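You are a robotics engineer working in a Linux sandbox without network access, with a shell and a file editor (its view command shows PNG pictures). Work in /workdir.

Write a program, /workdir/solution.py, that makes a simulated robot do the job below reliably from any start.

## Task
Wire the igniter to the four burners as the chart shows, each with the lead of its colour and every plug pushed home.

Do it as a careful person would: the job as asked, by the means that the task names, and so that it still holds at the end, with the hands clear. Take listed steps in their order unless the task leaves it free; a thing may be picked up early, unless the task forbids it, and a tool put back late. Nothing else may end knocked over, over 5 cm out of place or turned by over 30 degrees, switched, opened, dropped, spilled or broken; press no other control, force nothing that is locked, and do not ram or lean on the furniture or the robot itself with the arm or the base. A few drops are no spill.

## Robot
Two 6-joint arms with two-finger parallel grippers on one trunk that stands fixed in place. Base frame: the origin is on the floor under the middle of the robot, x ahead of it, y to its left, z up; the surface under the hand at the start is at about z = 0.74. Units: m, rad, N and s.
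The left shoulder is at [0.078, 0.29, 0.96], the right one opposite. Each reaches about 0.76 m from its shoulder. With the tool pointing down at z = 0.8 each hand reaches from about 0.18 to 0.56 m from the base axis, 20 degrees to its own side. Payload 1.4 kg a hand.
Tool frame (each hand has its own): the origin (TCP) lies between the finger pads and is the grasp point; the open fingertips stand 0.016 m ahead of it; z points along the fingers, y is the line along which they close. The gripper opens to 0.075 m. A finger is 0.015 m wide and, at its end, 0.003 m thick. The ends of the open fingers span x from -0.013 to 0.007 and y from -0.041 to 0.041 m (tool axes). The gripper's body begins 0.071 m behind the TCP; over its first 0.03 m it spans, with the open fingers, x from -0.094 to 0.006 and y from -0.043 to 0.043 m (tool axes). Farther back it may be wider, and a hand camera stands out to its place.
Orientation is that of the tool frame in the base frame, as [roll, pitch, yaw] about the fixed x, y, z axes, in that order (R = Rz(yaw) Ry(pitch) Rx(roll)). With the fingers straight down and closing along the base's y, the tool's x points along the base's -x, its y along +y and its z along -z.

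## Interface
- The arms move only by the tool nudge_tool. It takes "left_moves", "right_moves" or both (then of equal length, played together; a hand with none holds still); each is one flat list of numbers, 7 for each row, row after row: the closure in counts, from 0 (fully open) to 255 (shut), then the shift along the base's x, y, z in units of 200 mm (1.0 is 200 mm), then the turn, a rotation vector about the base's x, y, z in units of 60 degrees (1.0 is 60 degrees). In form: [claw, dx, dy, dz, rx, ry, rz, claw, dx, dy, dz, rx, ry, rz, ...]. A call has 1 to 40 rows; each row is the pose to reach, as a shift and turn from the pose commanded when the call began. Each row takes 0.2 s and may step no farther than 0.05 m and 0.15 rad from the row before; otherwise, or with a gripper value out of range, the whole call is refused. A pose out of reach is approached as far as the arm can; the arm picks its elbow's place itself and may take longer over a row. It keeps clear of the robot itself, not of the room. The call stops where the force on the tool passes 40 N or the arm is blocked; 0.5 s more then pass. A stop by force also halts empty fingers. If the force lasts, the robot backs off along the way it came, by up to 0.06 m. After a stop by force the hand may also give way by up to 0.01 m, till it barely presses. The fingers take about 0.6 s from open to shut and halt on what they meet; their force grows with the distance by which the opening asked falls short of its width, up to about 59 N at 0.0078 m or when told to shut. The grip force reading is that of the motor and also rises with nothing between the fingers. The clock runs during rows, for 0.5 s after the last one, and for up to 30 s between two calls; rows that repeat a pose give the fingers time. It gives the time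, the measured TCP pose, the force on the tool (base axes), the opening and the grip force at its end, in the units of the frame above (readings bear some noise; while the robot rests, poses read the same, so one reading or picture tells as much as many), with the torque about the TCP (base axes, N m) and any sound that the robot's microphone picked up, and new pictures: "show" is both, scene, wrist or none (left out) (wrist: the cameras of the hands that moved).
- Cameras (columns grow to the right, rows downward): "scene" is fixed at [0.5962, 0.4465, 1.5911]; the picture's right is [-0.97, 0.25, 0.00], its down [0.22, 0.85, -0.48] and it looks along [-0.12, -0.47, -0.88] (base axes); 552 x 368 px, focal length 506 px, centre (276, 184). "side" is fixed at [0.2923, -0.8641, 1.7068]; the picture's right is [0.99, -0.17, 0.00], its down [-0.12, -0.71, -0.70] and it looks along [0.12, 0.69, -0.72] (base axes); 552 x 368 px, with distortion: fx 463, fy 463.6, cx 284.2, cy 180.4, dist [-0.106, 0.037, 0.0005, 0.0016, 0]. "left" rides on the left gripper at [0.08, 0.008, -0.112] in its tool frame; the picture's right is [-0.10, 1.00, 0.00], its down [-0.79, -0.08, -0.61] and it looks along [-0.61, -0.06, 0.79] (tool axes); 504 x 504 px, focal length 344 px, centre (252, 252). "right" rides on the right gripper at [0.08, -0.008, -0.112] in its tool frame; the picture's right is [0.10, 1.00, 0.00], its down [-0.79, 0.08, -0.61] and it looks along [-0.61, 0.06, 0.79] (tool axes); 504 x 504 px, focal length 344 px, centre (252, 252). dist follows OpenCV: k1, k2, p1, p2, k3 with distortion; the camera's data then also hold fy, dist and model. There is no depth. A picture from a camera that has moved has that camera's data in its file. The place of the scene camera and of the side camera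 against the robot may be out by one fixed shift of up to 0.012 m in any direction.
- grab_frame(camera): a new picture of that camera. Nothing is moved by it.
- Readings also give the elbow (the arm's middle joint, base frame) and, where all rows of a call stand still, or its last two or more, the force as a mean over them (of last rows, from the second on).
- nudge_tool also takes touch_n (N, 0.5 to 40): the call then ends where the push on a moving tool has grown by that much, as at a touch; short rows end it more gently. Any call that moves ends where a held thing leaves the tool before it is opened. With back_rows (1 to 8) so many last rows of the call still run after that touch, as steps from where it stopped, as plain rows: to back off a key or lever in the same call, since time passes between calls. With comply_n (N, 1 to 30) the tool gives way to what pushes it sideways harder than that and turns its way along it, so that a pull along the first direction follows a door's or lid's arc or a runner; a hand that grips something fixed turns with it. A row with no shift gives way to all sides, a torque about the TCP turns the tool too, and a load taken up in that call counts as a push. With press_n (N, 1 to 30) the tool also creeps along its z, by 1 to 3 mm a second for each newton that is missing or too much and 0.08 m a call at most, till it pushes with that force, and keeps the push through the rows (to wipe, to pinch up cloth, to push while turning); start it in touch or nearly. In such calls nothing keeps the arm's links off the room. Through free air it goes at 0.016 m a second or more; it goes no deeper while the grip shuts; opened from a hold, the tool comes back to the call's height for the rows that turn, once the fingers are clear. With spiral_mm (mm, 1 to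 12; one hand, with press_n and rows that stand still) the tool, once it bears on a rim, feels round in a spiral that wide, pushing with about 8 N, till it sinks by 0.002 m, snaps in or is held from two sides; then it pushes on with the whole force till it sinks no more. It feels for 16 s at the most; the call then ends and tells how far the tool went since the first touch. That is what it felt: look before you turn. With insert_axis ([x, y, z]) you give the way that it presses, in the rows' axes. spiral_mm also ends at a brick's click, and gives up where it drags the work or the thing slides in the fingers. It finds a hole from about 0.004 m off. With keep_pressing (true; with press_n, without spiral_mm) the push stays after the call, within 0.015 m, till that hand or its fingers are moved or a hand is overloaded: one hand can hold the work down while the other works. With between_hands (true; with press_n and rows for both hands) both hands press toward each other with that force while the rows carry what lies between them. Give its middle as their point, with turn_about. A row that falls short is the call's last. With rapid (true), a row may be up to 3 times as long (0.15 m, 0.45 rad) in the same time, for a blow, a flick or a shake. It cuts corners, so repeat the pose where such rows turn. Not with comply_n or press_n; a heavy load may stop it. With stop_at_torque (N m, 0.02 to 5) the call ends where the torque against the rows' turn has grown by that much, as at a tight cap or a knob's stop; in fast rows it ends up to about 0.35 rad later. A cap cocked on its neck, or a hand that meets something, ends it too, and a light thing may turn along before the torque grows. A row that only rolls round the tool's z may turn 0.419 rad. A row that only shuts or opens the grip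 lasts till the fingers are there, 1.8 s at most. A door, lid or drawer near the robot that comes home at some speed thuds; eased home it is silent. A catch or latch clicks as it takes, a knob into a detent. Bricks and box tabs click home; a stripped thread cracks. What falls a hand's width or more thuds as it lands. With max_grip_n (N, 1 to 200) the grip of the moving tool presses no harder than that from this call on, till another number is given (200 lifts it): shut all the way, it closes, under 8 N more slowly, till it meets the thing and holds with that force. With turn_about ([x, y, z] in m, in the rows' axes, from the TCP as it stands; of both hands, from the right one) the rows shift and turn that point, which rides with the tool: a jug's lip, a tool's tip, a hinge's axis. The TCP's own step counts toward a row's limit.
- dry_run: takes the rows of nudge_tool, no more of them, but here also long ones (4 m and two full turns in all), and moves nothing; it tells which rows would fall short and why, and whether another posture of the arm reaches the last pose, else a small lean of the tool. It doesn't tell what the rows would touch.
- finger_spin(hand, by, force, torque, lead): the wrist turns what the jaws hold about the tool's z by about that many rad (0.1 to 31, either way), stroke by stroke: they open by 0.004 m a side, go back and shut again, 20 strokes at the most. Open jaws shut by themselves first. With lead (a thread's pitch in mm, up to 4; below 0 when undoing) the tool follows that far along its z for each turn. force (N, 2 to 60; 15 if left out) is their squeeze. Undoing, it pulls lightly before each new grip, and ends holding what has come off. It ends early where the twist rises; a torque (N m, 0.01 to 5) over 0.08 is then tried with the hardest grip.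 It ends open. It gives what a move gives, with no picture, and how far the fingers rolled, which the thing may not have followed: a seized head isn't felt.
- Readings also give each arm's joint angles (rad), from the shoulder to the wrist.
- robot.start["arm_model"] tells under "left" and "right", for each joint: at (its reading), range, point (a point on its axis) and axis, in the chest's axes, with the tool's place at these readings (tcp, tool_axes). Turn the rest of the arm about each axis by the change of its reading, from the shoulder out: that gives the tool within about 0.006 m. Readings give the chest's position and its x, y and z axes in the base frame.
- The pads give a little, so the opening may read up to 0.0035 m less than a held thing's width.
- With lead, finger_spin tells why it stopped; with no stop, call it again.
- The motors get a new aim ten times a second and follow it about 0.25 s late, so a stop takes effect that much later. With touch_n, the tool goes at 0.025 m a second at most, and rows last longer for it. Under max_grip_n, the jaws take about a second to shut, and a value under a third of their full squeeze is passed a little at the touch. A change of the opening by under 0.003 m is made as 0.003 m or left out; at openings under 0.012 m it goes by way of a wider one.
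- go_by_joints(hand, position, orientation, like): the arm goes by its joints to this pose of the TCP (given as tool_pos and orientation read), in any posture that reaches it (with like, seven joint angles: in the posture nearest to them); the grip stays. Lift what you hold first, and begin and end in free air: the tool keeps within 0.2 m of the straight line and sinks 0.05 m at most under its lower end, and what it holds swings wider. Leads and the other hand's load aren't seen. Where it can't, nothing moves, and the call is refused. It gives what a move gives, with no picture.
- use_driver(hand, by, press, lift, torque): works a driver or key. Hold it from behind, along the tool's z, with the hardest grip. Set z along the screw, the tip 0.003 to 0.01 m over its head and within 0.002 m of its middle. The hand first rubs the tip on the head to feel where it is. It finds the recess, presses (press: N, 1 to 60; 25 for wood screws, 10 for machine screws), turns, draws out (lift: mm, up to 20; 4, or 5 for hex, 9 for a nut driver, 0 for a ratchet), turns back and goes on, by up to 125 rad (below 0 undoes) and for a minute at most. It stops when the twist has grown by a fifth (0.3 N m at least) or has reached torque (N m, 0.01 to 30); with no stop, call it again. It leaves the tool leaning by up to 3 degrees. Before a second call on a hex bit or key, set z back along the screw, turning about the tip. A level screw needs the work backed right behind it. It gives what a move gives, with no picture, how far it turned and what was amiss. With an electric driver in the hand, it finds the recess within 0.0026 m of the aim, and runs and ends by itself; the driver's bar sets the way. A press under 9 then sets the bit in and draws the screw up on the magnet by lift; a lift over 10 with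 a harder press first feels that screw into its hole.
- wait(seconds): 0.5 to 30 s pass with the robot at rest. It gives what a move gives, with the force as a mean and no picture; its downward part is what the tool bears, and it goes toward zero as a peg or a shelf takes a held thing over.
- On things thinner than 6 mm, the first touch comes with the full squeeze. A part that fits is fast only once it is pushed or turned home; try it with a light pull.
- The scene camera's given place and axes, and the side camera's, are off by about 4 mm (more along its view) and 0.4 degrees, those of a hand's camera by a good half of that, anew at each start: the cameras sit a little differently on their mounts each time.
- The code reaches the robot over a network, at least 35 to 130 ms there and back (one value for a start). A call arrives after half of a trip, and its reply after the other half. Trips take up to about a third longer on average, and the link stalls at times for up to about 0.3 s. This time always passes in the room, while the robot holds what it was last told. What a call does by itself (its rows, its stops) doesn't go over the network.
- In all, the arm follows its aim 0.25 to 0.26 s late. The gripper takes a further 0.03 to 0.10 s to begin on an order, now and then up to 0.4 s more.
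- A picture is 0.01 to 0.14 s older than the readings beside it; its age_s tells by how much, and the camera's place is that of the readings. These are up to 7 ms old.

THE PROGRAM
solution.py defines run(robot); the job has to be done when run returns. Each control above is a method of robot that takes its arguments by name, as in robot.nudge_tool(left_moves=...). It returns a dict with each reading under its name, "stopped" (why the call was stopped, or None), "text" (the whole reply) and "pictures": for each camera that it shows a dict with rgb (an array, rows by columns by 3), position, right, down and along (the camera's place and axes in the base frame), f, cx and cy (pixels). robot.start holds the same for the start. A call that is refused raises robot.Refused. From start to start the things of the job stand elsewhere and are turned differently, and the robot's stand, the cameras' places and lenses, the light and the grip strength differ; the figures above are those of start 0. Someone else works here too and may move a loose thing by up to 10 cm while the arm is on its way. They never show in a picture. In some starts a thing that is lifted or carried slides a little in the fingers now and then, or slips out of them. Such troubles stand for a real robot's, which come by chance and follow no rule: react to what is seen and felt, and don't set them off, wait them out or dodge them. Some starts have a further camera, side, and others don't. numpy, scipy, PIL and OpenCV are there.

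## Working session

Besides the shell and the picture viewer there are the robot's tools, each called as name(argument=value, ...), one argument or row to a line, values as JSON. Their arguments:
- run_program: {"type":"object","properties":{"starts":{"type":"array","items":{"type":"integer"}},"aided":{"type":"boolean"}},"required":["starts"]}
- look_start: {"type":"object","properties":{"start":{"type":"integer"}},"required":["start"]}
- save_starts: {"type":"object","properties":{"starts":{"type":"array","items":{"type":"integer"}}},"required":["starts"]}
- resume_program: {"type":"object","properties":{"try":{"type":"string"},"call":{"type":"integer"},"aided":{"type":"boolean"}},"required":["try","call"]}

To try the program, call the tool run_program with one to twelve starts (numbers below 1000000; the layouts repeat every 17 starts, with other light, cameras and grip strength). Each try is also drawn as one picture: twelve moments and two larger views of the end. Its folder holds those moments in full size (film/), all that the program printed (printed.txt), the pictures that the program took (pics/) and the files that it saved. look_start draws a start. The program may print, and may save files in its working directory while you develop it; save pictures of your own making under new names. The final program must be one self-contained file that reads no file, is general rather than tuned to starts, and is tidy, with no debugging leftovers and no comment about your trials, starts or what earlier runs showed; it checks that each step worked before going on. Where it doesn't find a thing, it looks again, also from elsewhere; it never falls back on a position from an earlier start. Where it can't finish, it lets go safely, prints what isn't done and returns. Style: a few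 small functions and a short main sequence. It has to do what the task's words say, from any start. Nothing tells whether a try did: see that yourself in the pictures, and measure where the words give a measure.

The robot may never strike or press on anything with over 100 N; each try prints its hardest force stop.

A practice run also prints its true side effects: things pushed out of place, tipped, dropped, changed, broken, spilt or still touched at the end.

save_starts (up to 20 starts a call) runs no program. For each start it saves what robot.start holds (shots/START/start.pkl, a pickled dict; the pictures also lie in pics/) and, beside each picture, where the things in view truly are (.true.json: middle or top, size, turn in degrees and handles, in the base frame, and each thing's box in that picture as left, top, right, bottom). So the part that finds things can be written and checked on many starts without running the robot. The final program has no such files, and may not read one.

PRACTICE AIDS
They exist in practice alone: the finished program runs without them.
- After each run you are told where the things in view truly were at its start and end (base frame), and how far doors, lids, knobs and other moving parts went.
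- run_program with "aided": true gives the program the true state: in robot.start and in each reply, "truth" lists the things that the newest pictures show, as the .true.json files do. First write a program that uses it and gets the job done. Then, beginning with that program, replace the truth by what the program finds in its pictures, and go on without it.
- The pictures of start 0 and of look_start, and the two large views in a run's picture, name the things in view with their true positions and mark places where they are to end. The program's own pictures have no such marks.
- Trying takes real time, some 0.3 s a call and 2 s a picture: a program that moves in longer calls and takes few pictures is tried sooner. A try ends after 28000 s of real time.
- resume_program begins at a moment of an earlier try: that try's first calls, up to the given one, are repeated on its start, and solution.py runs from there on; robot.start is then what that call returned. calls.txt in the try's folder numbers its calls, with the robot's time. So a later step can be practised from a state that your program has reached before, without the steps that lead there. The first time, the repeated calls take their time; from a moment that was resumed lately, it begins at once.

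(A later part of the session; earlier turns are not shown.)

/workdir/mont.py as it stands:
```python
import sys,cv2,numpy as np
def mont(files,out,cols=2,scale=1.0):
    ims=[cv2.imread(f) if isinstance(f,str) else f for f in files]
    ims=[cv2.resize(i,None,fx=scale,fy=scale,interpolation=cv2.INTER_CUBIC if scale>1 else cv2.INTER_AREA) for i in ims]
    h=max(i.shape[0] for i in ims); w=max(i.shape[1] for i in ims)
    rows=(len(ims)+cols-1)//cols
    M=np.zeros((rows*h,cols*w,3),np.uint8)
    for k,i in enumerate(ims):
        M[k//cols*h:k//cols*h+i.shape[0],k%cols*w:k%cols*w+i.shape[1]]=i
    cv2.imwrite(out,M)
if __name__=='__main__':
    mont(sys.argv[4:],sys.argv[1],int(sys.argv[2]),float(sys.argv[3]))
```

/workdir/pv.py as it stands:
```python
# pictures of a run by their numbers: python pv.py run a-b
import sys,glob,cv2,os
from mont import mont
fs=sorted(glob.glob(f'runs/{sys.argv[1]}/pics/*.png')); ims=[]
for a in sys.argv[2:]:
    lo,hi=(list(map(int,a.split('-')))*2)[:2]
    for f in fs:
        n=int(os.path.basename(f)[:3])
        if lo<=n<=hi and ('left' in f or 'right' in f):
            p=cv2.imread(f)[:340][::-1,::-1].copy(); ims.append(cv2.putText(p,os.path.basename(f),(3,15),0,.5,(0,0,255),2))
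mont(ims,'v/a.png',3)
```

run_program(
  starts=[408,409,410,411,412,413,414,415,416,417,418,419],
)

```text
start 408: the program ran to its end; ended at 833 s after 330 calls; force stops 1, the hardest at 40 N; side effects: none; picture: runs/041_start408/film.png
truly, at the start (base frame, m): red ignition lead middle [0.377, 0.01, 0.743]; red lead plug middle [0.379, 0.207, 0.746], turned 2.0 degrees; red lead plug middle [0.391, -0.186, 0.746], turned -178.0 degrees; yellow ignition lead middle [0.337, -0.075, 0.743]; yellow lead plug middle [0.296, 0.117, 0.746], turned 14.0 degrees; yellow lead plug middle [0.394, -0.264, 0.746], turned -166.0 degrees; blue ignition lead middle [0.322, 0.09, 0.744]; blue lead plug middle [0.333, 0.287, 0.746], turned -2.0 degrees; blue lead plug middle [0.292, -0.103, 0.747], turned 156.0 degrees; white ignition lead middle [0.431, 0.039, 0.743]; white lead plug middle [0.45, 0.235, 0.746], turned -3.0 degrees; white lead plug middle [0.428, -0.158, 0.746], turned 177.0 degrees
truly, at the end (base frame, m): red ignition lead middle [0.375, 0.09, 0.78]; red lead plug middle [0.466, 0.118, 0.775], turned -90.0 degrees; red lead plug middle [0.466, 0.06, 0.775], turned -90.0 degrees; yellow ignition lead middle [0.372, -0.072, 0.775]; yellow lead plug middle [0.466, 0.02, 0.777], turned -90.0 degrees; yellow lead plug middle [0.467, -0.185, 0.776], turned -93.0 degrees; blue ignition lead middle [0.375, 0.086, 0.753]; blue lead plug middle [0.466, 0.186, 0.775], turned -90.0 degrees; blue lead plug middle [0.467, -0.02, 0.776], turned -90.0 degrees; white ignition lead middle [0.373, -0.058, 0.767]; white lead plug middle [0.467, -0.06, 0.776], turned -91.0 degrees; white lead plug middle [0.466, -0.118, 0.776], turned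 90.0 degrees

start 409: the program ran to its end; ended at 702 s after 269 calls; force stops 0; side effects: none; picture: runs/041_start409/film.png
truly, at the start (base frame, m): red ignition lead middle [0.43, 0.0, 0.743]; red lead plug middle [0.45, 0.196, 0.746], turned -6.0 degrees; red lead plug middle [0.435, -0.196, 0.746], turned -180.0 degrees; yellow ignition lead middle [0.323, 0.025, 0.743]; yellow lead plug middle [0.329, 0.221, 0.746], turned 1.0 degrees; yellow lead plug middle [0.333, -0.172, 0.746], turned -180.0 degrees; blue ignition lead middle [0.411, 0.084, 0.743]; blue lead plug middle [0.449, 0.277, 0.746], turned -9.0 degrees; blue lead plug middle [0.389, -0.112, 0.746], turned 171.0 degrees; white ignition lead middle [0.475, 0.05, 0.743]; white lead plug middle [0.49, 0.246, 0.746], turned -2.0 degrees; white lead plug middle [0.475, -0.147, 0.746], turned 178.0 degrees
truly, at the end (base frame, m): red ignition lead middle [0.434, 0.041, 0.763]; red lead plug middle [0.517, 0.118, 0.776], turned -89.0 degrees; red lead plug middle [0.517, 0.06, 0.776], turned -90.0 degrees; yellow ignition lead middle [0.422, -0.083, 0.764]; yellow lead plug middle [0.517, 0.02, 0.776], turned -90.0 degrees; yellow lead plug middle [0.517, -0.186, 0.776], turned -90.0 degrees; blue ignition lead middle [0.425, 0.069, 0.761]; blue lead plug middle [0.517, 0.186, 0.776], turned -90.0 degrees; blue lead plug middle [0.517, -0.02, 0.776], turned -90.0 degrees; white ignition lead middle [0.426, -0.053, 0.759]; white lead plug middle [0.517, -0.06, 0.776], turned -90.0 degrees; white lead plug middle [0.517, -0.118, 0.776], turned -91.0 degrees

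start 410: the program ran to its end; ended at 1000 s after 410 calls; force stops 1, the hardest at 40 N; side effects: none; picture: runs/041_start410/film.png
truly, at the start (base frame, m): red ignition lead middle [0.502, 0.01, 0.743]; red lead plug middle [0.492, 0.207, 0.746], turned 6.0 degrees; red lead plug middle [0.527, -0.186, 0.746], turned -171.0 degrees; yellow ignition lead middle [0.358, 0.187, 0.743]; yellow lead plug middle [0.368, 0.384, 0.746], turned -1.0 degrees; yellow lead plug middle [0.364, -0.01, 0.746], turned 179.0 degrees; blue ignition lead middle [0.406, 0.128, 0.743]; blue lead plug middle [0.411, 0.325, 0.746], turned 1.0 degrees; blue lead plug middle [0.416, -0.068, 0.746], turned -179.0 degrees; white ignition lead middle [0.469, 0.168, 0.743]; white lead plug middle [0.468, 0.365, 0.746], turned 3.0 degrees; white lead plug middle [0.485, -0.028, 0.746], turned -177.0 degrees
truly, at the end (base frame, m): red ignition lead middle [0.417, 0.164, 0.757]; red lead plug middle [0.517, 0.218, 0.776], turned -90.0 degrees; red lead plug middle [0.517, 0.16, 0.776], turned -90.0 degrees; yellow ignition lead middle [0.423, 0.018, 0.76]; yellow lead plug middle [0.517, 0.12, 0.776], turned -90.0 degrees; yellow lead plug middle [0.517, -0.086, 0.776], turned -90.0 degrees; blue ignition lead middle [0.423, 0.183, 0.761]; blue lead plug middle [0.517, 0.286, 0.776], turned -90.0 degrees; blue lead plug middle [0.517, 0.08, 0.776], turned -90.0 degrees; white ignition lead middle [0.415, 0.031, 0.765]; white lead plug middle [0.517, 0.04, 0.776], turned -91.0 degrees; white lead plug middle [0.517, -0.018, 0.776], turned 89.0 degrees
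Trying again: stopped in row 13 (left hand): the force on the tool passed its limit at 40 N (the readings are from after the stop); the commanded pose is now the measured one

start 411: the program ran to its end; ended at 694 s after 266 calls; force stops 0; side effects: none; picture: runs/041_start411/film.png
truly, at the start (base frame, m): red ignition lead middle [0.36, -0.118, 0.743]; red lead plug middle [0.372, 0.079, 0.746], turned -1.0 degrees; red lead plug middle [0.364, -0.315, 0.746], turned 179.0 degrees; yellow ignition lead middle [0.265, -0.106, 0.743]; yellow lead plug middle [0.265, 0.091, 0.746], turned 2.0 degrees; yellow lead plug middle [0.28, -0.303, 0.746], turned -178.0 degrees; blue ignition lead middle [0.442, 0.052, 0.743]; blue lead plug middle [0.451, 0.247, 0.746], turned -2.0 degrees; blue lead plug middle [0.45, -0.143, 0.746], turned 174.0 degrees; white ignition lead middle [0.43, -0.127, 0.744]; white lead plug middle [0.447, 0.068, 0.747], turned 3.0 degrees; white lead plug middle [0.431, -0.323, 0.746], turned -177.0 degrees
truly, at the end (base frame, m): red ignition lead middle [0.365, 0.024, 0.754]; red lead plug middle [0.467, 0.068, 0.776], turned -90.0 degrees; red lead plug middle [0.467, 0.01, 0.776], turned -90.0 degrees; yellow ignition lead middle [0.372, -0.133, 0.762]; yellow lead plug middle [0.466, -0.03, 0.776], turned -89.0 degrees; yellow lead plug middle [0.467, -0.236, 0.776], turned -90.0 degrees; blue ignition lead middle [0.374, 0.032, 0.757]; blue lead plug middle [0.467, 0.136, 0.776], turned -90.0 degrees; blue lead plug middle [0.467, -0.07, 0.776], turned -90.0 degrees; white ignition lead middle [0.364, -0.135, 0.757]; white lead plug middle [0.466, -0.11, 0.775], turned -90.0 degrees; white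 lead plug middle [0.467, -0.168, 0.776], turned -90.0 degrees

start 412: the program ran to its end; ended at 673 s after 267 calls; force stops 0; side effects: none; picture: runs/041_start412/film.png
truly, at the start (base frame, m): red ignition lead middle [0.408, -0.114, 0.744]; red lead plug middle [0.446, 0.077, 0.746], turned -7.0 degrees; red lead plug middle [0.41, -0.308, 0.746], turned -175.0 degrees; yellow ignition lead middle [0.324, 0.021, 0.743]; yellow lead plug middle [0.362, 0.214, 0.746], turned -8.0 degrees; yellow lead plug middle [0.304, -0.175, 0.746], turned 178.0 degrees; blue ignition lead middle [0.341, -0.129, 0.743]; blue lead plug middle [0.377, 0.063, 0.746], turned -11.0 degrees; blue lead plug middle [0.341, -0.325, 0.746], turned -179.0 degrees; white ignition lead middle [0.404, -0.037, 0.743]; white lead plug middle [0.402, 0.156, 0.746], turned -1.0 degrees; white lead plug middle [0.448, -0.225, 0.746], turned -170.0 degrees
truly, at the end (base frame, m): red ignition lead middle [0.379, -0.001, 0.767]; red lead plug middle [0.466, 0.068, 0.775], turned -172.0 degrees; red lead plug middle [0.467, 0.01, 0.776], turned -119.0 degrees; yellow ignition lead middle [0.373, -0.132, 0.759]; yellow lead plug middle [0.467, -0.03, 0.776], turned -90.0 degrees; yellow lead plug middle [0.467, -0.236, 0.776], turned -90.0 degrees; blue ignition lead middle [0.373, 0.033, 0.758]; blue lead plug middle [0.467, 0.136, 0.776], turned -90.0 degrees; blue lead plug middle [0.467, -0.07, 0.776], turned -90.0 degrees; white ignition lead middle [0.374, -0.109, 0.756]; white lead plug middle [0.467, -0.11, 0.776], turned -90.0 degrees; white lead plug middle [0.467, -0.168, 0.776], turned -90.0 degrees

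start 413: the program ran to its end; ended at 675 s after 265 calls; force stops 0; side effects: none; picture: runs/041_start413/film.png
truly, at the start (base frame, m): red ignition lead middle [0.383, 0.019, 0.746]; red lead plug middle [0.329, 0.208, 0.746], turned 100.0 degrees; red lead plug middle [0.461, -0.163, 0.746], turned 129.0 degrees; yellow ignition lead middle [0.302, -0.036, 0.743]; yellow lead plug middle [0.308, 0.161, 0.746], turned 1.0 degrees; yellow lead plug middle [0.312, -0.233, 0.746], turned -179.0 degrees; blue ignition lead middle [0.341, 0.062, 0.743]; blue lead plug middle [0.416, 0.239, 0.746], turned -26.0 degrees; blue lead plug middle [0.331, -0.129, 0.746], turned -175.0 degrees; white ignition lead middle [0.438, -0.109, 0.743]; white lead plug middle [0.446, 0.087, 0.746], turned 11.0 degrees; white lead plug middle [0.418, -0.305, 0.746], turned 175.0 degrees
truly, at the end (base frame, m): red ignition lead middle [0.37, 0.015, 0.76]; red lead plug middle [0.467, 0.068, 0.776], turned -172.0 degrees; red lead plug middle [0.466, 0.009, 0.776], turned -128.0 degrees; yellow ignition lead middle [0.373, -0.133, 0.761]; yellow lead plug middle [0.467, -0.03, 0.776], turned -90.0 degrees; yellow lead plug middle [0.467, -0.236, 0.776], turned -90.0 degrees; blue ignition lead middle [0.372, 0.034, 0.762]; blue lead plug middle [0.467, 0.136, 0.776], turned -90.0 degrees; blue lead plug middle [0.467, -0.07, 0.776], turned -90.0 degrees; white ignition lead middle [0.386, -0.098, 0.757]; white lead plug middle [0.467, -0.11, 0.776], turned -90.0 degrees; white lead plug middle [0.467, -0.168, 0.776], turned -90.0 degrees

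start 414: the program ran to its end; ended at 683 s after 270 calls; force stops 0; side effects: none; picture: runs/041_start414/film.png
truly, at the start (base frame, m): red ignition lead middle [0.419, 0.068, 0.744]; red lead plug middle [0.427, 0.26, 0.746], turned -11.0 degrees; red lead plug middle [0.463, -0.12, 0.746], turned -170.0 degrees; yellow ignition lead middle [0.282, 0.02, 0.743]; yellow lead plug middle [0.311, 0.214, 0.746], turned -6.0 degrees; yellow lead plug middle [0.268, -0.177, 0.746], turned 174.0 degrees; blue ignition lead middle [0.33, -0.112, 0.743]; blue lead plug middle [0.346, 0.084, 0.746], turned -2.0 degrees; blue lead plug middle [0.329, -0.309, 0.746], turned 178.0 degrees; white ignition lead middle [0.419, 0.002, 0.743]; white lead plug middle [0.455, 0.193, 0.746], turned 2.0 degrees; white lead plug middle [0.411, -0.192, 0.746], turned -172.0 degrees
truly, at the end (base frame, m): red ignition lead middle [0.368, 0.016, 0.759]; red lead plug middle [0.467, 0.068, 0.776], turned -89.0 degrees; red lead plug middle [0.466, 0.009, 0.776], turned -88.0 degrees; yellow ignition lead middle [0.373, -0.133, 0.761]; yellow lead plug middle [0.467, -0.03, 0.776], turned -89.0 degrees; yellow lead plug middle [0.467, -0.236, 0.776], turned -90.0 degrees; blue ignition lead middle [0.372, 0.031, 0.762]; blue lead plug middle [0.467, 0.136, 0.776], turned -90.0 degrees; blue lead plug middle [0.466, -0.07, 0.775], turned -90.0 degrees; white ignition lead middle [0.379, -0.098, 0.758]; white lead plug middle [0.467, -0.11, 0.776], turned -90.0 degrees; white lead plug middle [0.467, -0.168, 0.776], turned -90.0 degrees

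start 415: the program ran to its end; ended at 664 s after 264 calls; force stops 0; side effects: none; picture: runs/041_start415/film.png
truly, at the start (base frame, m): red ignition lead middle [0.422, -0.153, 0.744]; red lead plug middle [0.38, 0.04, 0.747], turned 9.0 degrees; red lead plug middle [0.46, -0.344, 0.746], turned 175.0 degrees; yellow ignition lead middle [0.388, -0.209, 0.743]; yellow lead plug middle [0.444, -0.02, 0.746], turned -12.0 degrees; yellow lead plug middle [0.346, -0.402, 0.746], turned 169.0 degrees; blue ignition lead middle [0.353, -0.184, 0.743]; blue lead plug middle [0.333, 0.01, 0.746], turned 4.0 degrees; blue lead plug middle [0.407, -0.372, 0.746], turned -167.0 degrees; white ignition lead middle [0.37, -0.092, 0.744]; white lead plug middle [0.402, 0.103, 0.746], turned -6.0 degrees; white lead plug middle [0.356, -0.288, 0.748], turned 176.0 degrees
truly, at the end (base frame, m): red ignition lead middle [0.383, -0.06, 0.759]; red lead plug middle [0.467, 0.018, 0.776], turned -89.0 degrees; red lead plug middle [0.467, -0.04, 0.776], turned -90.0 degrees; yellow ignition lead middle [0.387, -0.157, 0.762]; yellow lead plug middle [0.466, -0.08, 0.775], turned -90.0 degrees; yellow lead plug middle [0.466, -0.285, 0.776], turned -93.0 degrees; blue ignition lead middle [0.394, -0.054, 0.766]; blue lead plug middle [0.466, 0.085, 0.776], turned -87.0 degrees; blue lead plug middle [0.466, -0.12, 0.776], turned -89.0 degrees; white ignition lead middle [0.386, -0.137, 0.76]; white lead plug middle [0.466, -0.16, 0.776], turned -91.0 degrees; white lead plug middle [0.466, -0.218, 0.775], turned 0.0 degrees

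start 416: the program ran to its end; ended at 706 s after 272 calls; force stops 0; side effects: none; picture: runs/041_start416/film.png
truly, at the start (base frame, m): red ignition lead middle [0.386, -0.114, 0.743]; red lead plug middle [0.383, 0.083, 0.746], turned 3.0 degrees; red lead plug middle [0.404, -0.31, 0.746], turned -177.0 degrees; yellow ignition lead middle [0.29, -0.134, 0.744]; yellow lead plug middle [0.314, 0.061, 0.747], turned -4.0 degrees; yellow lead plug middle [0.288, -0.33, 0.746], turned 179.0 degrees; blue ignition lead middle [0.302, 0.002, 0.743]; blue lead plug middle [0.286, 0.198, 0.746], turned 4.0 degrees; blue lead plug middle [0.335, -0.193, 0.746], turned -173.0 degrees; white ignition lead middle [0.435, -0.022, 0.743]; white lead plug middle [0.441, 0.174, 0.746], turned 1.0 degrees; white lead plug middle [0.445, -0.219, 0.746], turned -179.0 degrees; wiring chart middle [0.69, 0.071, 0.873], turned -89.0 degrees
truly, at the end (base frame, m): red ignition lead middle [0.388, -0.005, 0.758]; red lead plug middle [0.467, 0.01, 0.776], turned -93.0 degrees; red lead plug middle [0.467, 0.068, 0.776], turned -90.0 degrees; yellow ignition lead middle [0.374, -0.137, 0.757]; yellow lead plug middle [0.467, -0.03, 0.776], turned -90.0 degrees; yellow lead plug middle [0.466, -0.236, 0.775], turned -90.0 degrees; blue ignition lead middle [0.405, 0.006, 0.767]; blue lead plug middle [0.467, 0.136, 0.776], turned -89.0 degrees; blue lead plug middle [0.467, -0.07, 0.776], turned -90.0 degrees; white ignition lead middle [0.372, -0.111, 0.755]; white lead plug middle [0.467, -0.11, 0.776], turned -90.0 degrees; white lead plug middle [0.467, -0.168, 0.776], turned -90.0 degrees

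start 417: the program ran to its end; ended at 689 s after 272 calls; force stops 0; side effects: none; picture: runs/041_start417/film.png
truly, at the start (base frame, m): red ignition lead middle [0.427, 0.0, 0.743]; red lead plug middle [0.435, 0.197, 0.746], turned 0.0 degrees; red lead plug middle [0.435, -0.197, 0.746], turned 180.0 degrees; yellow ignition lead middle [0.32, 0.005, 0.743]; yellow lead plug middle [0.332, 0.202, 0.746], turned 0.0 degrees; yellow lead plug middle [0.313, -0.192, 0.746], turned 172.0 degrees; blue ignition lead middle [0.352, -0.058, 0.743]; blue lead plug middle [0.394, 0.135, 0.746], turned -10.0 degrees; blue lead plug middle [0.325, -0.253, 0.746], turned 170.0 degrees; white ignition lead middle [0.46, -0.101, 0.743]; white lead plug middle [0.458, 0.096, 0.746], turned 3.0 degrees; white lead plug middle [0.478, -0.297, 0.746], turned -177.0 degrees
truly, at the end (base frame, m): red ignition lead middle [0.414, 0.086, 0.757]; red lead plug middle [0.517, 0.118, 0.776], turned -90.0 degrees; red lead plug middle [0.517, 0.06, 0.776], turned -90.0 degrees; yellow ignition lead middle [0.423, -0.082, 0.762]; yellow lead plug middle [0.517, 0.02, 0.776], turned -89.0 degrees; yellow lead plug middle [0.517, -0.186, 0.776], turned -90.0 degrees; blue ignition lead middle [0.423, 0.082, 0.759]; blue lead plug middle [0.517, 0.186, 0.776], turned -90.0 degrees; blue lead plug middle [0.517, -0.02, 0.776], turned -91.0 degrees; white ignition lead middle [0.414, -0.087, 0.757]; white lead plug middle [0.517, -0.06, 0.776], turned -90.0 degrees; white lead plug middle [0.517, -0.118, 0.776], turned -90.0 degrees

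start 418: the program ran to its end; ended at 1219 s after 499 calls; force stops 0; side effects: none; picture: runs/041_start418/film.png
truly, at the start (base frame, m): red ignition lead middle [0.478, 0.071, 0.743]; red lead plug middle [0.491, 0.267, 0.746], turned -1.0 degrees; red lead plug middle [0.482, -0.126, 0.746], turned 179.0 degrees; yellow ignition lead middle [0.355, 0.115, 0.743]; yellow lead plug middle [0.394, 0.308, 0.746], turned -9.0 degrees; yellow lead plug middle [0.331, -0.08, 0.746], turned 171.0 degrees; blue ignition lead middle [0.376, -0.04, 0.743]; blue lead plug middle [0.341, 0.154, 0.747], turned 14.0 degrees; blue lead plug middle [0.425, -0.23, 0.746], turned -168.0 degrees; white ignition lead middle [0.446, 0.029, 0.743]; white lead plug middle [0.456, 0.226, 0.746], turned -1.0 degrees; white lead plug middle [0.451, -0.168, 0.746], turned 179.0 degrees
truly, at the end (base frame, m): red ignition lead middle [0.413, 0.087, 0.757]; red lead plug middle [0.517, 0.118, 0.776], turned -90.0 degrees; red lead plug middle [0.517, 0.06, 0.776], turned -90.0 degrees; yellow ignition lead middle [0.43, -0.07, 0.762]; yellow lead plug middle [0.517, 0.02, 0.777], turned 153.0 degrees; yellow lead plug middle [0.517, -0.186, 0.776], turned 90.0 degrees; blue ignition lead middle [0.425, 0.075, 0.761]; blue lead plug middle [0.516, 0.186, 0.776], turned -90.0 degrees; blue lead plug middle [0.517, -0.02, 0.776], turned -90.0 degrees; white ignition lead middle [0.425, -0.092, 0.757]; white lead plug middle [0.517, -0.06, 0.776], turned -90.0 degrees; white lead plug middle [0.516, -0.119, 0.776], turned -88.0 degrees

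start 419: the program ran to its end; ended at 762 s after 299 calls; force stops 1, the hardest at 40 N; side effects: none; picture: runs/041_start419/film.png
truly, at the start (base frame, m): red ignition lead middle [0.377, 0.1, 0.743]; red lead plug middle [0.385, 0.297, 0.746], turned 0.0 degrees; red lead plug middle [0.385, -0.097, 0.746], turned 180.0 degrees; yellow ignition lead middle [0.281, 0.032, 0.743]; yellow lead plug middle [0.305, 0.227, 0.746], turned -5.0 degrees; yellow lead plug middle [0.272, -0.165, 0.746], turned 175.0 degrees; blue ignition lead middle [0.442, -0.014, 0.743]; blue lead plug middle [0.449, 0.181, 0.746], turned 2.0 degrees; blue lead plug middle [0.465, -0.208, 0.746], turned -173.0 degrees; white ignition lead middle [0.41, 0.114, 0.743]; white lead plug middle [0.437, 0.308, 0.746], turned -10.0 degrees; white lead plug middle [0.416, -0.082, 0.746], turned 180.0 degrees
truly, at the end (base frame, m): red ignition lead middle [0.369, 0.164, 0.759]; red lead plug middle [0.467, 0.218, 0.776], turned -90.0 degrees; red lead plug middle [0.467, 0.16, 0.776], turned -90.0 degrees; yellow ignition lead middle [0.376, 0.032, 0.765]; yellow lead plug middle [0.467, 0.12, 0.776], turned -90.0 degrees; yellow lead plug middle [0.467, -0.086, 0.776], turned -90.0 degrees; blue ignition lead middle [0.376, 0.168, 0.759]; blue lead plug middle [0.466, 0.286, 0.776], turned 106.0 degrees; blue lead plug middle [0.467, 0.08, 0.776], turned -90.0 degrees; white ignition lead middle [0.375, 0.047, 0.76]; white lead plug middle [0.467, 0.04, 0.776], turned -91.0 degrees
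Trying again: stopped in row 4 (left hand): the force on the tool passed its limit at 40 N (the readings are from after the stop); the commanded pose is now the measured one
```

```bash
cd /workdir && python - <<'E'
import glob,cv2,os
from mont import mont
def pics(r): return [f for f in sorted(glob.glob(f'runs/{r}/pics/*.png'))]
def tile(f): 
    return cv2.putText(cv2.imread(f)[:340][::-1,::-1].copy(),f.split('/')[1][4:]+' '+os.path.basename(f),(3,15),0,.5,(0,0,255),2)
ims=[tile(f) for f in pics('041_start419')[-2:]]
ims.append(cv2.resize(cv2.imread(sorted(glob.glob('runs/041_start419/film/*'))[-1]),(504,340)))
mont(ims,'v/a.png',3)
print(' '.join(os.path.basename(f)[:5] for f in pics('041_start418')))
E
```

```text
000_l 000_r 000_s 000_s 004_l 006_l 009_l 012_l 014_l 017_l 020_l 022_r 025_r 027_r 030_r 032_r 035_r 038_r 042_l 046_l 050_r 054_l 056_l 064_l 067_l 083_l 086_r 091_l 093_l 100_l 103_l 117_l 121_r 125_l 127_l 134_l 136_l 150_l 153_r 157_r 159_r 166_r 168_r 181_l 185_r 188_l 191_l 197_l 199_l 213_l 216_r 219_l 223_l 225_l 227_l 229_l 232_r 234_r 236_r 238_r 242_l 252_l 255_r 258_l 260_l 262_l 264_l 268_r 270_r 272_r 274_r 277_l 281_l 283_l 285_l 287_l 290_r 292_r 294_r 296_r 300_l 309_l 312_r 316_l 318_l 320_l 322_l 325_r 327_r 329_r 331_r 335_l 338_l 340_l 342_l 344_l 347_r 349_r 351_r 353_r 357_r 366_l 369_r 372_l 374_l 376_l 379_l 382_r 384_r 386_r 388_r 391_r 393_r 404_l 407_r 410_l 412_l 414_l 417_l 420_r 422_r 424_r 426_r 429_l 431_l 438_l 441_l 454_l 458_r 461_r 463_r 469_r 471_r 484_l 487_r 490_l 492_l 503_l 506_r 509_l 511_l 513_l 515_l 518_r 520_r 522_r 524_r 528_r 530_r 536_r 538_r 550_l 554_r
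```

View /workdir/v/a.png

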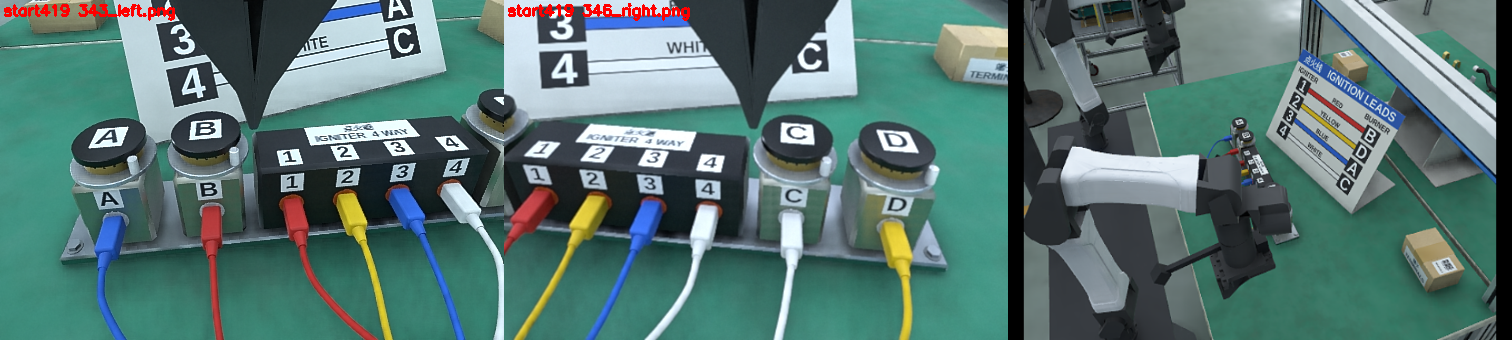

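```bash
cd /workdir && python pv.py 041_start418 213 219 242 258 300 335 357 372 393 410 431 454
```

```text
(no output)
```

View /workdir/v/a.png

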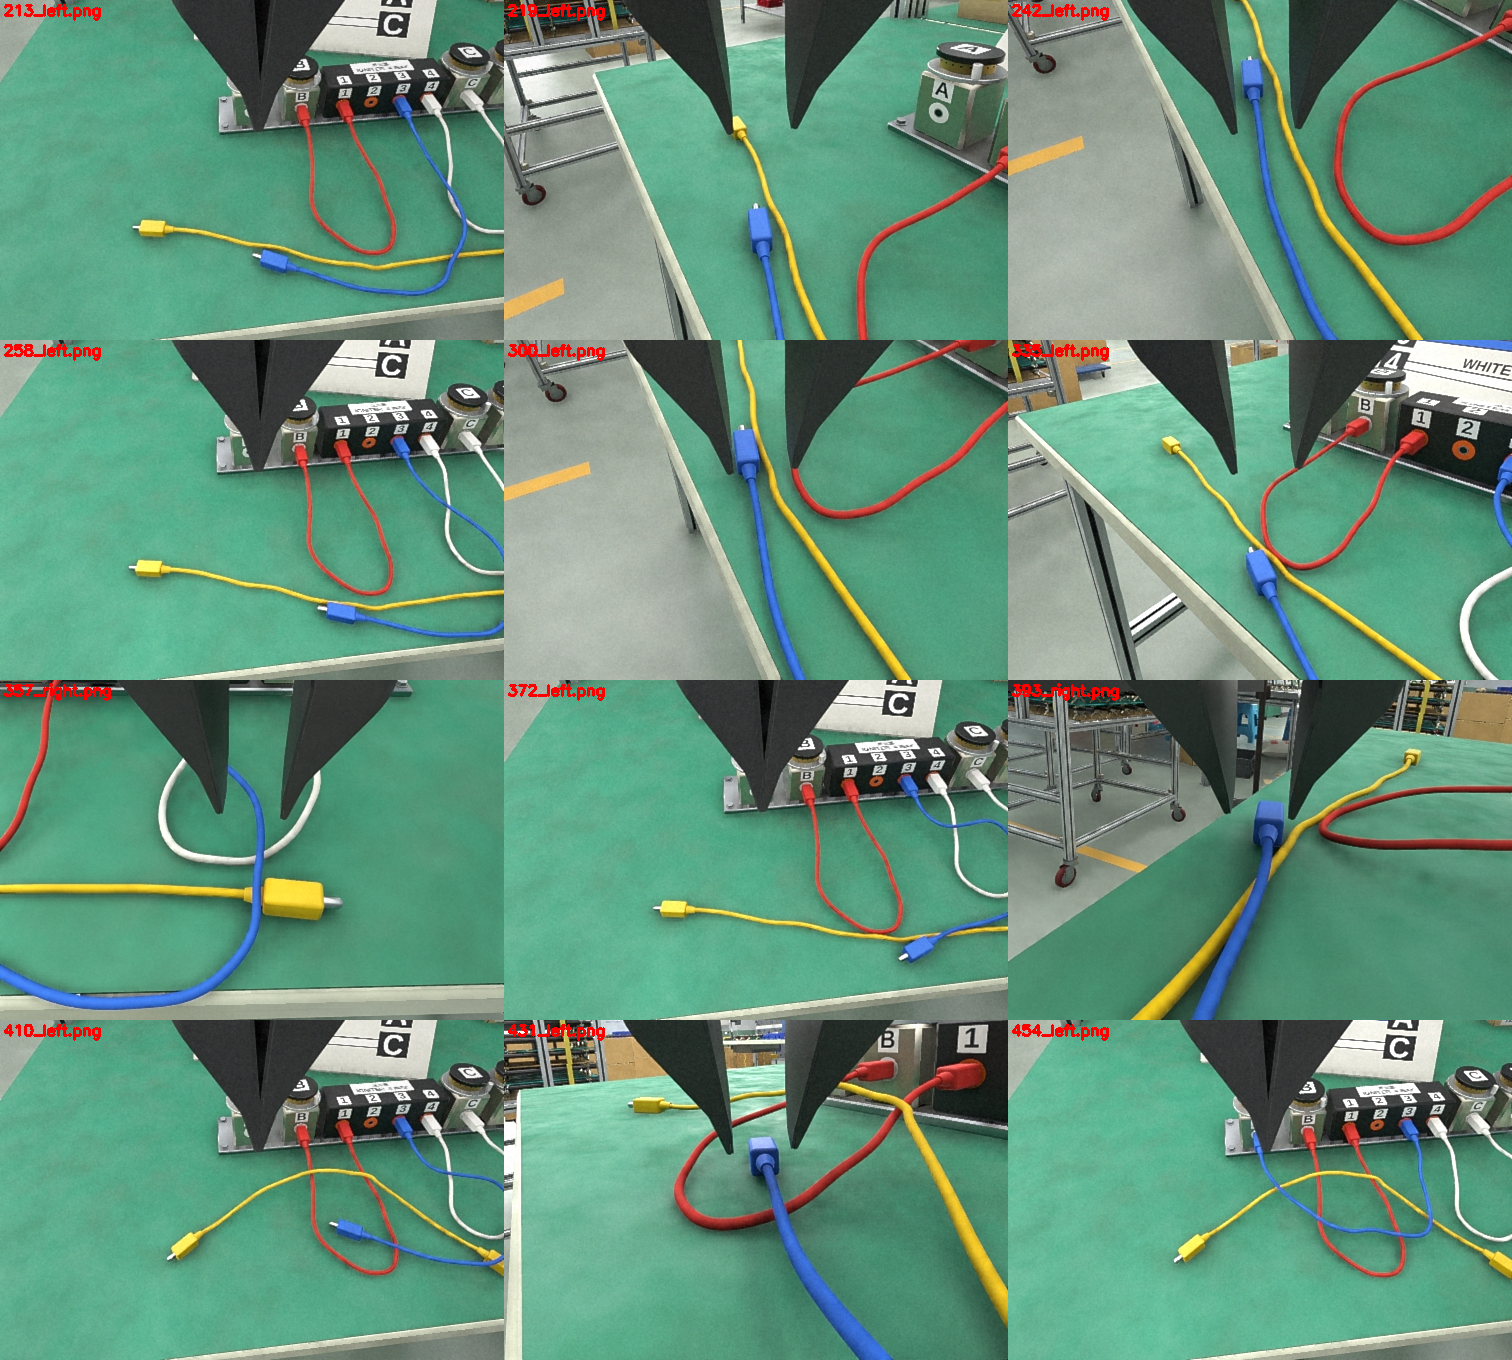

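```bash
cd /workdir && cmp solution.py old/v041/final.py && echo same && wc -l solution.py && ls
```

```text
same
1144 solution.py
__pycache__
build.py
c1.py
cache
calib.py
calib3.py
calib4.py
core.py
d1.txt
d2.txt
dbg.png
dbg.py
dev2.py
dump.py
exp1.py
exp2.py
exp3.py
exp4.py
exp5.py
exp6.py
final.py
hand.py
harness.py
kin.py
lastpics.py
mont.py
old
part1.py
part2.py
part3.py
pics
pushes.py
pv.py
runs
sb.py
shots
solution.py
start0
stub.py
stub2.py
stub3.py
stub4.py
sv.py
t1.py
t10.py
t11.py
t12.py
t13.py
t14.py
t15.py
t16.py
t17.py
t18.py
t19.py
t2.py
t20.py
t21.py
t22.py
t23.py
t24.py
t25.py
t26.py
t27.py
t28.py
t29.py
t3.py
t30.py
t31.py
t32.py
t4.py
t5.py
t6.py
t7.py
t8.py
t9.py
v
```

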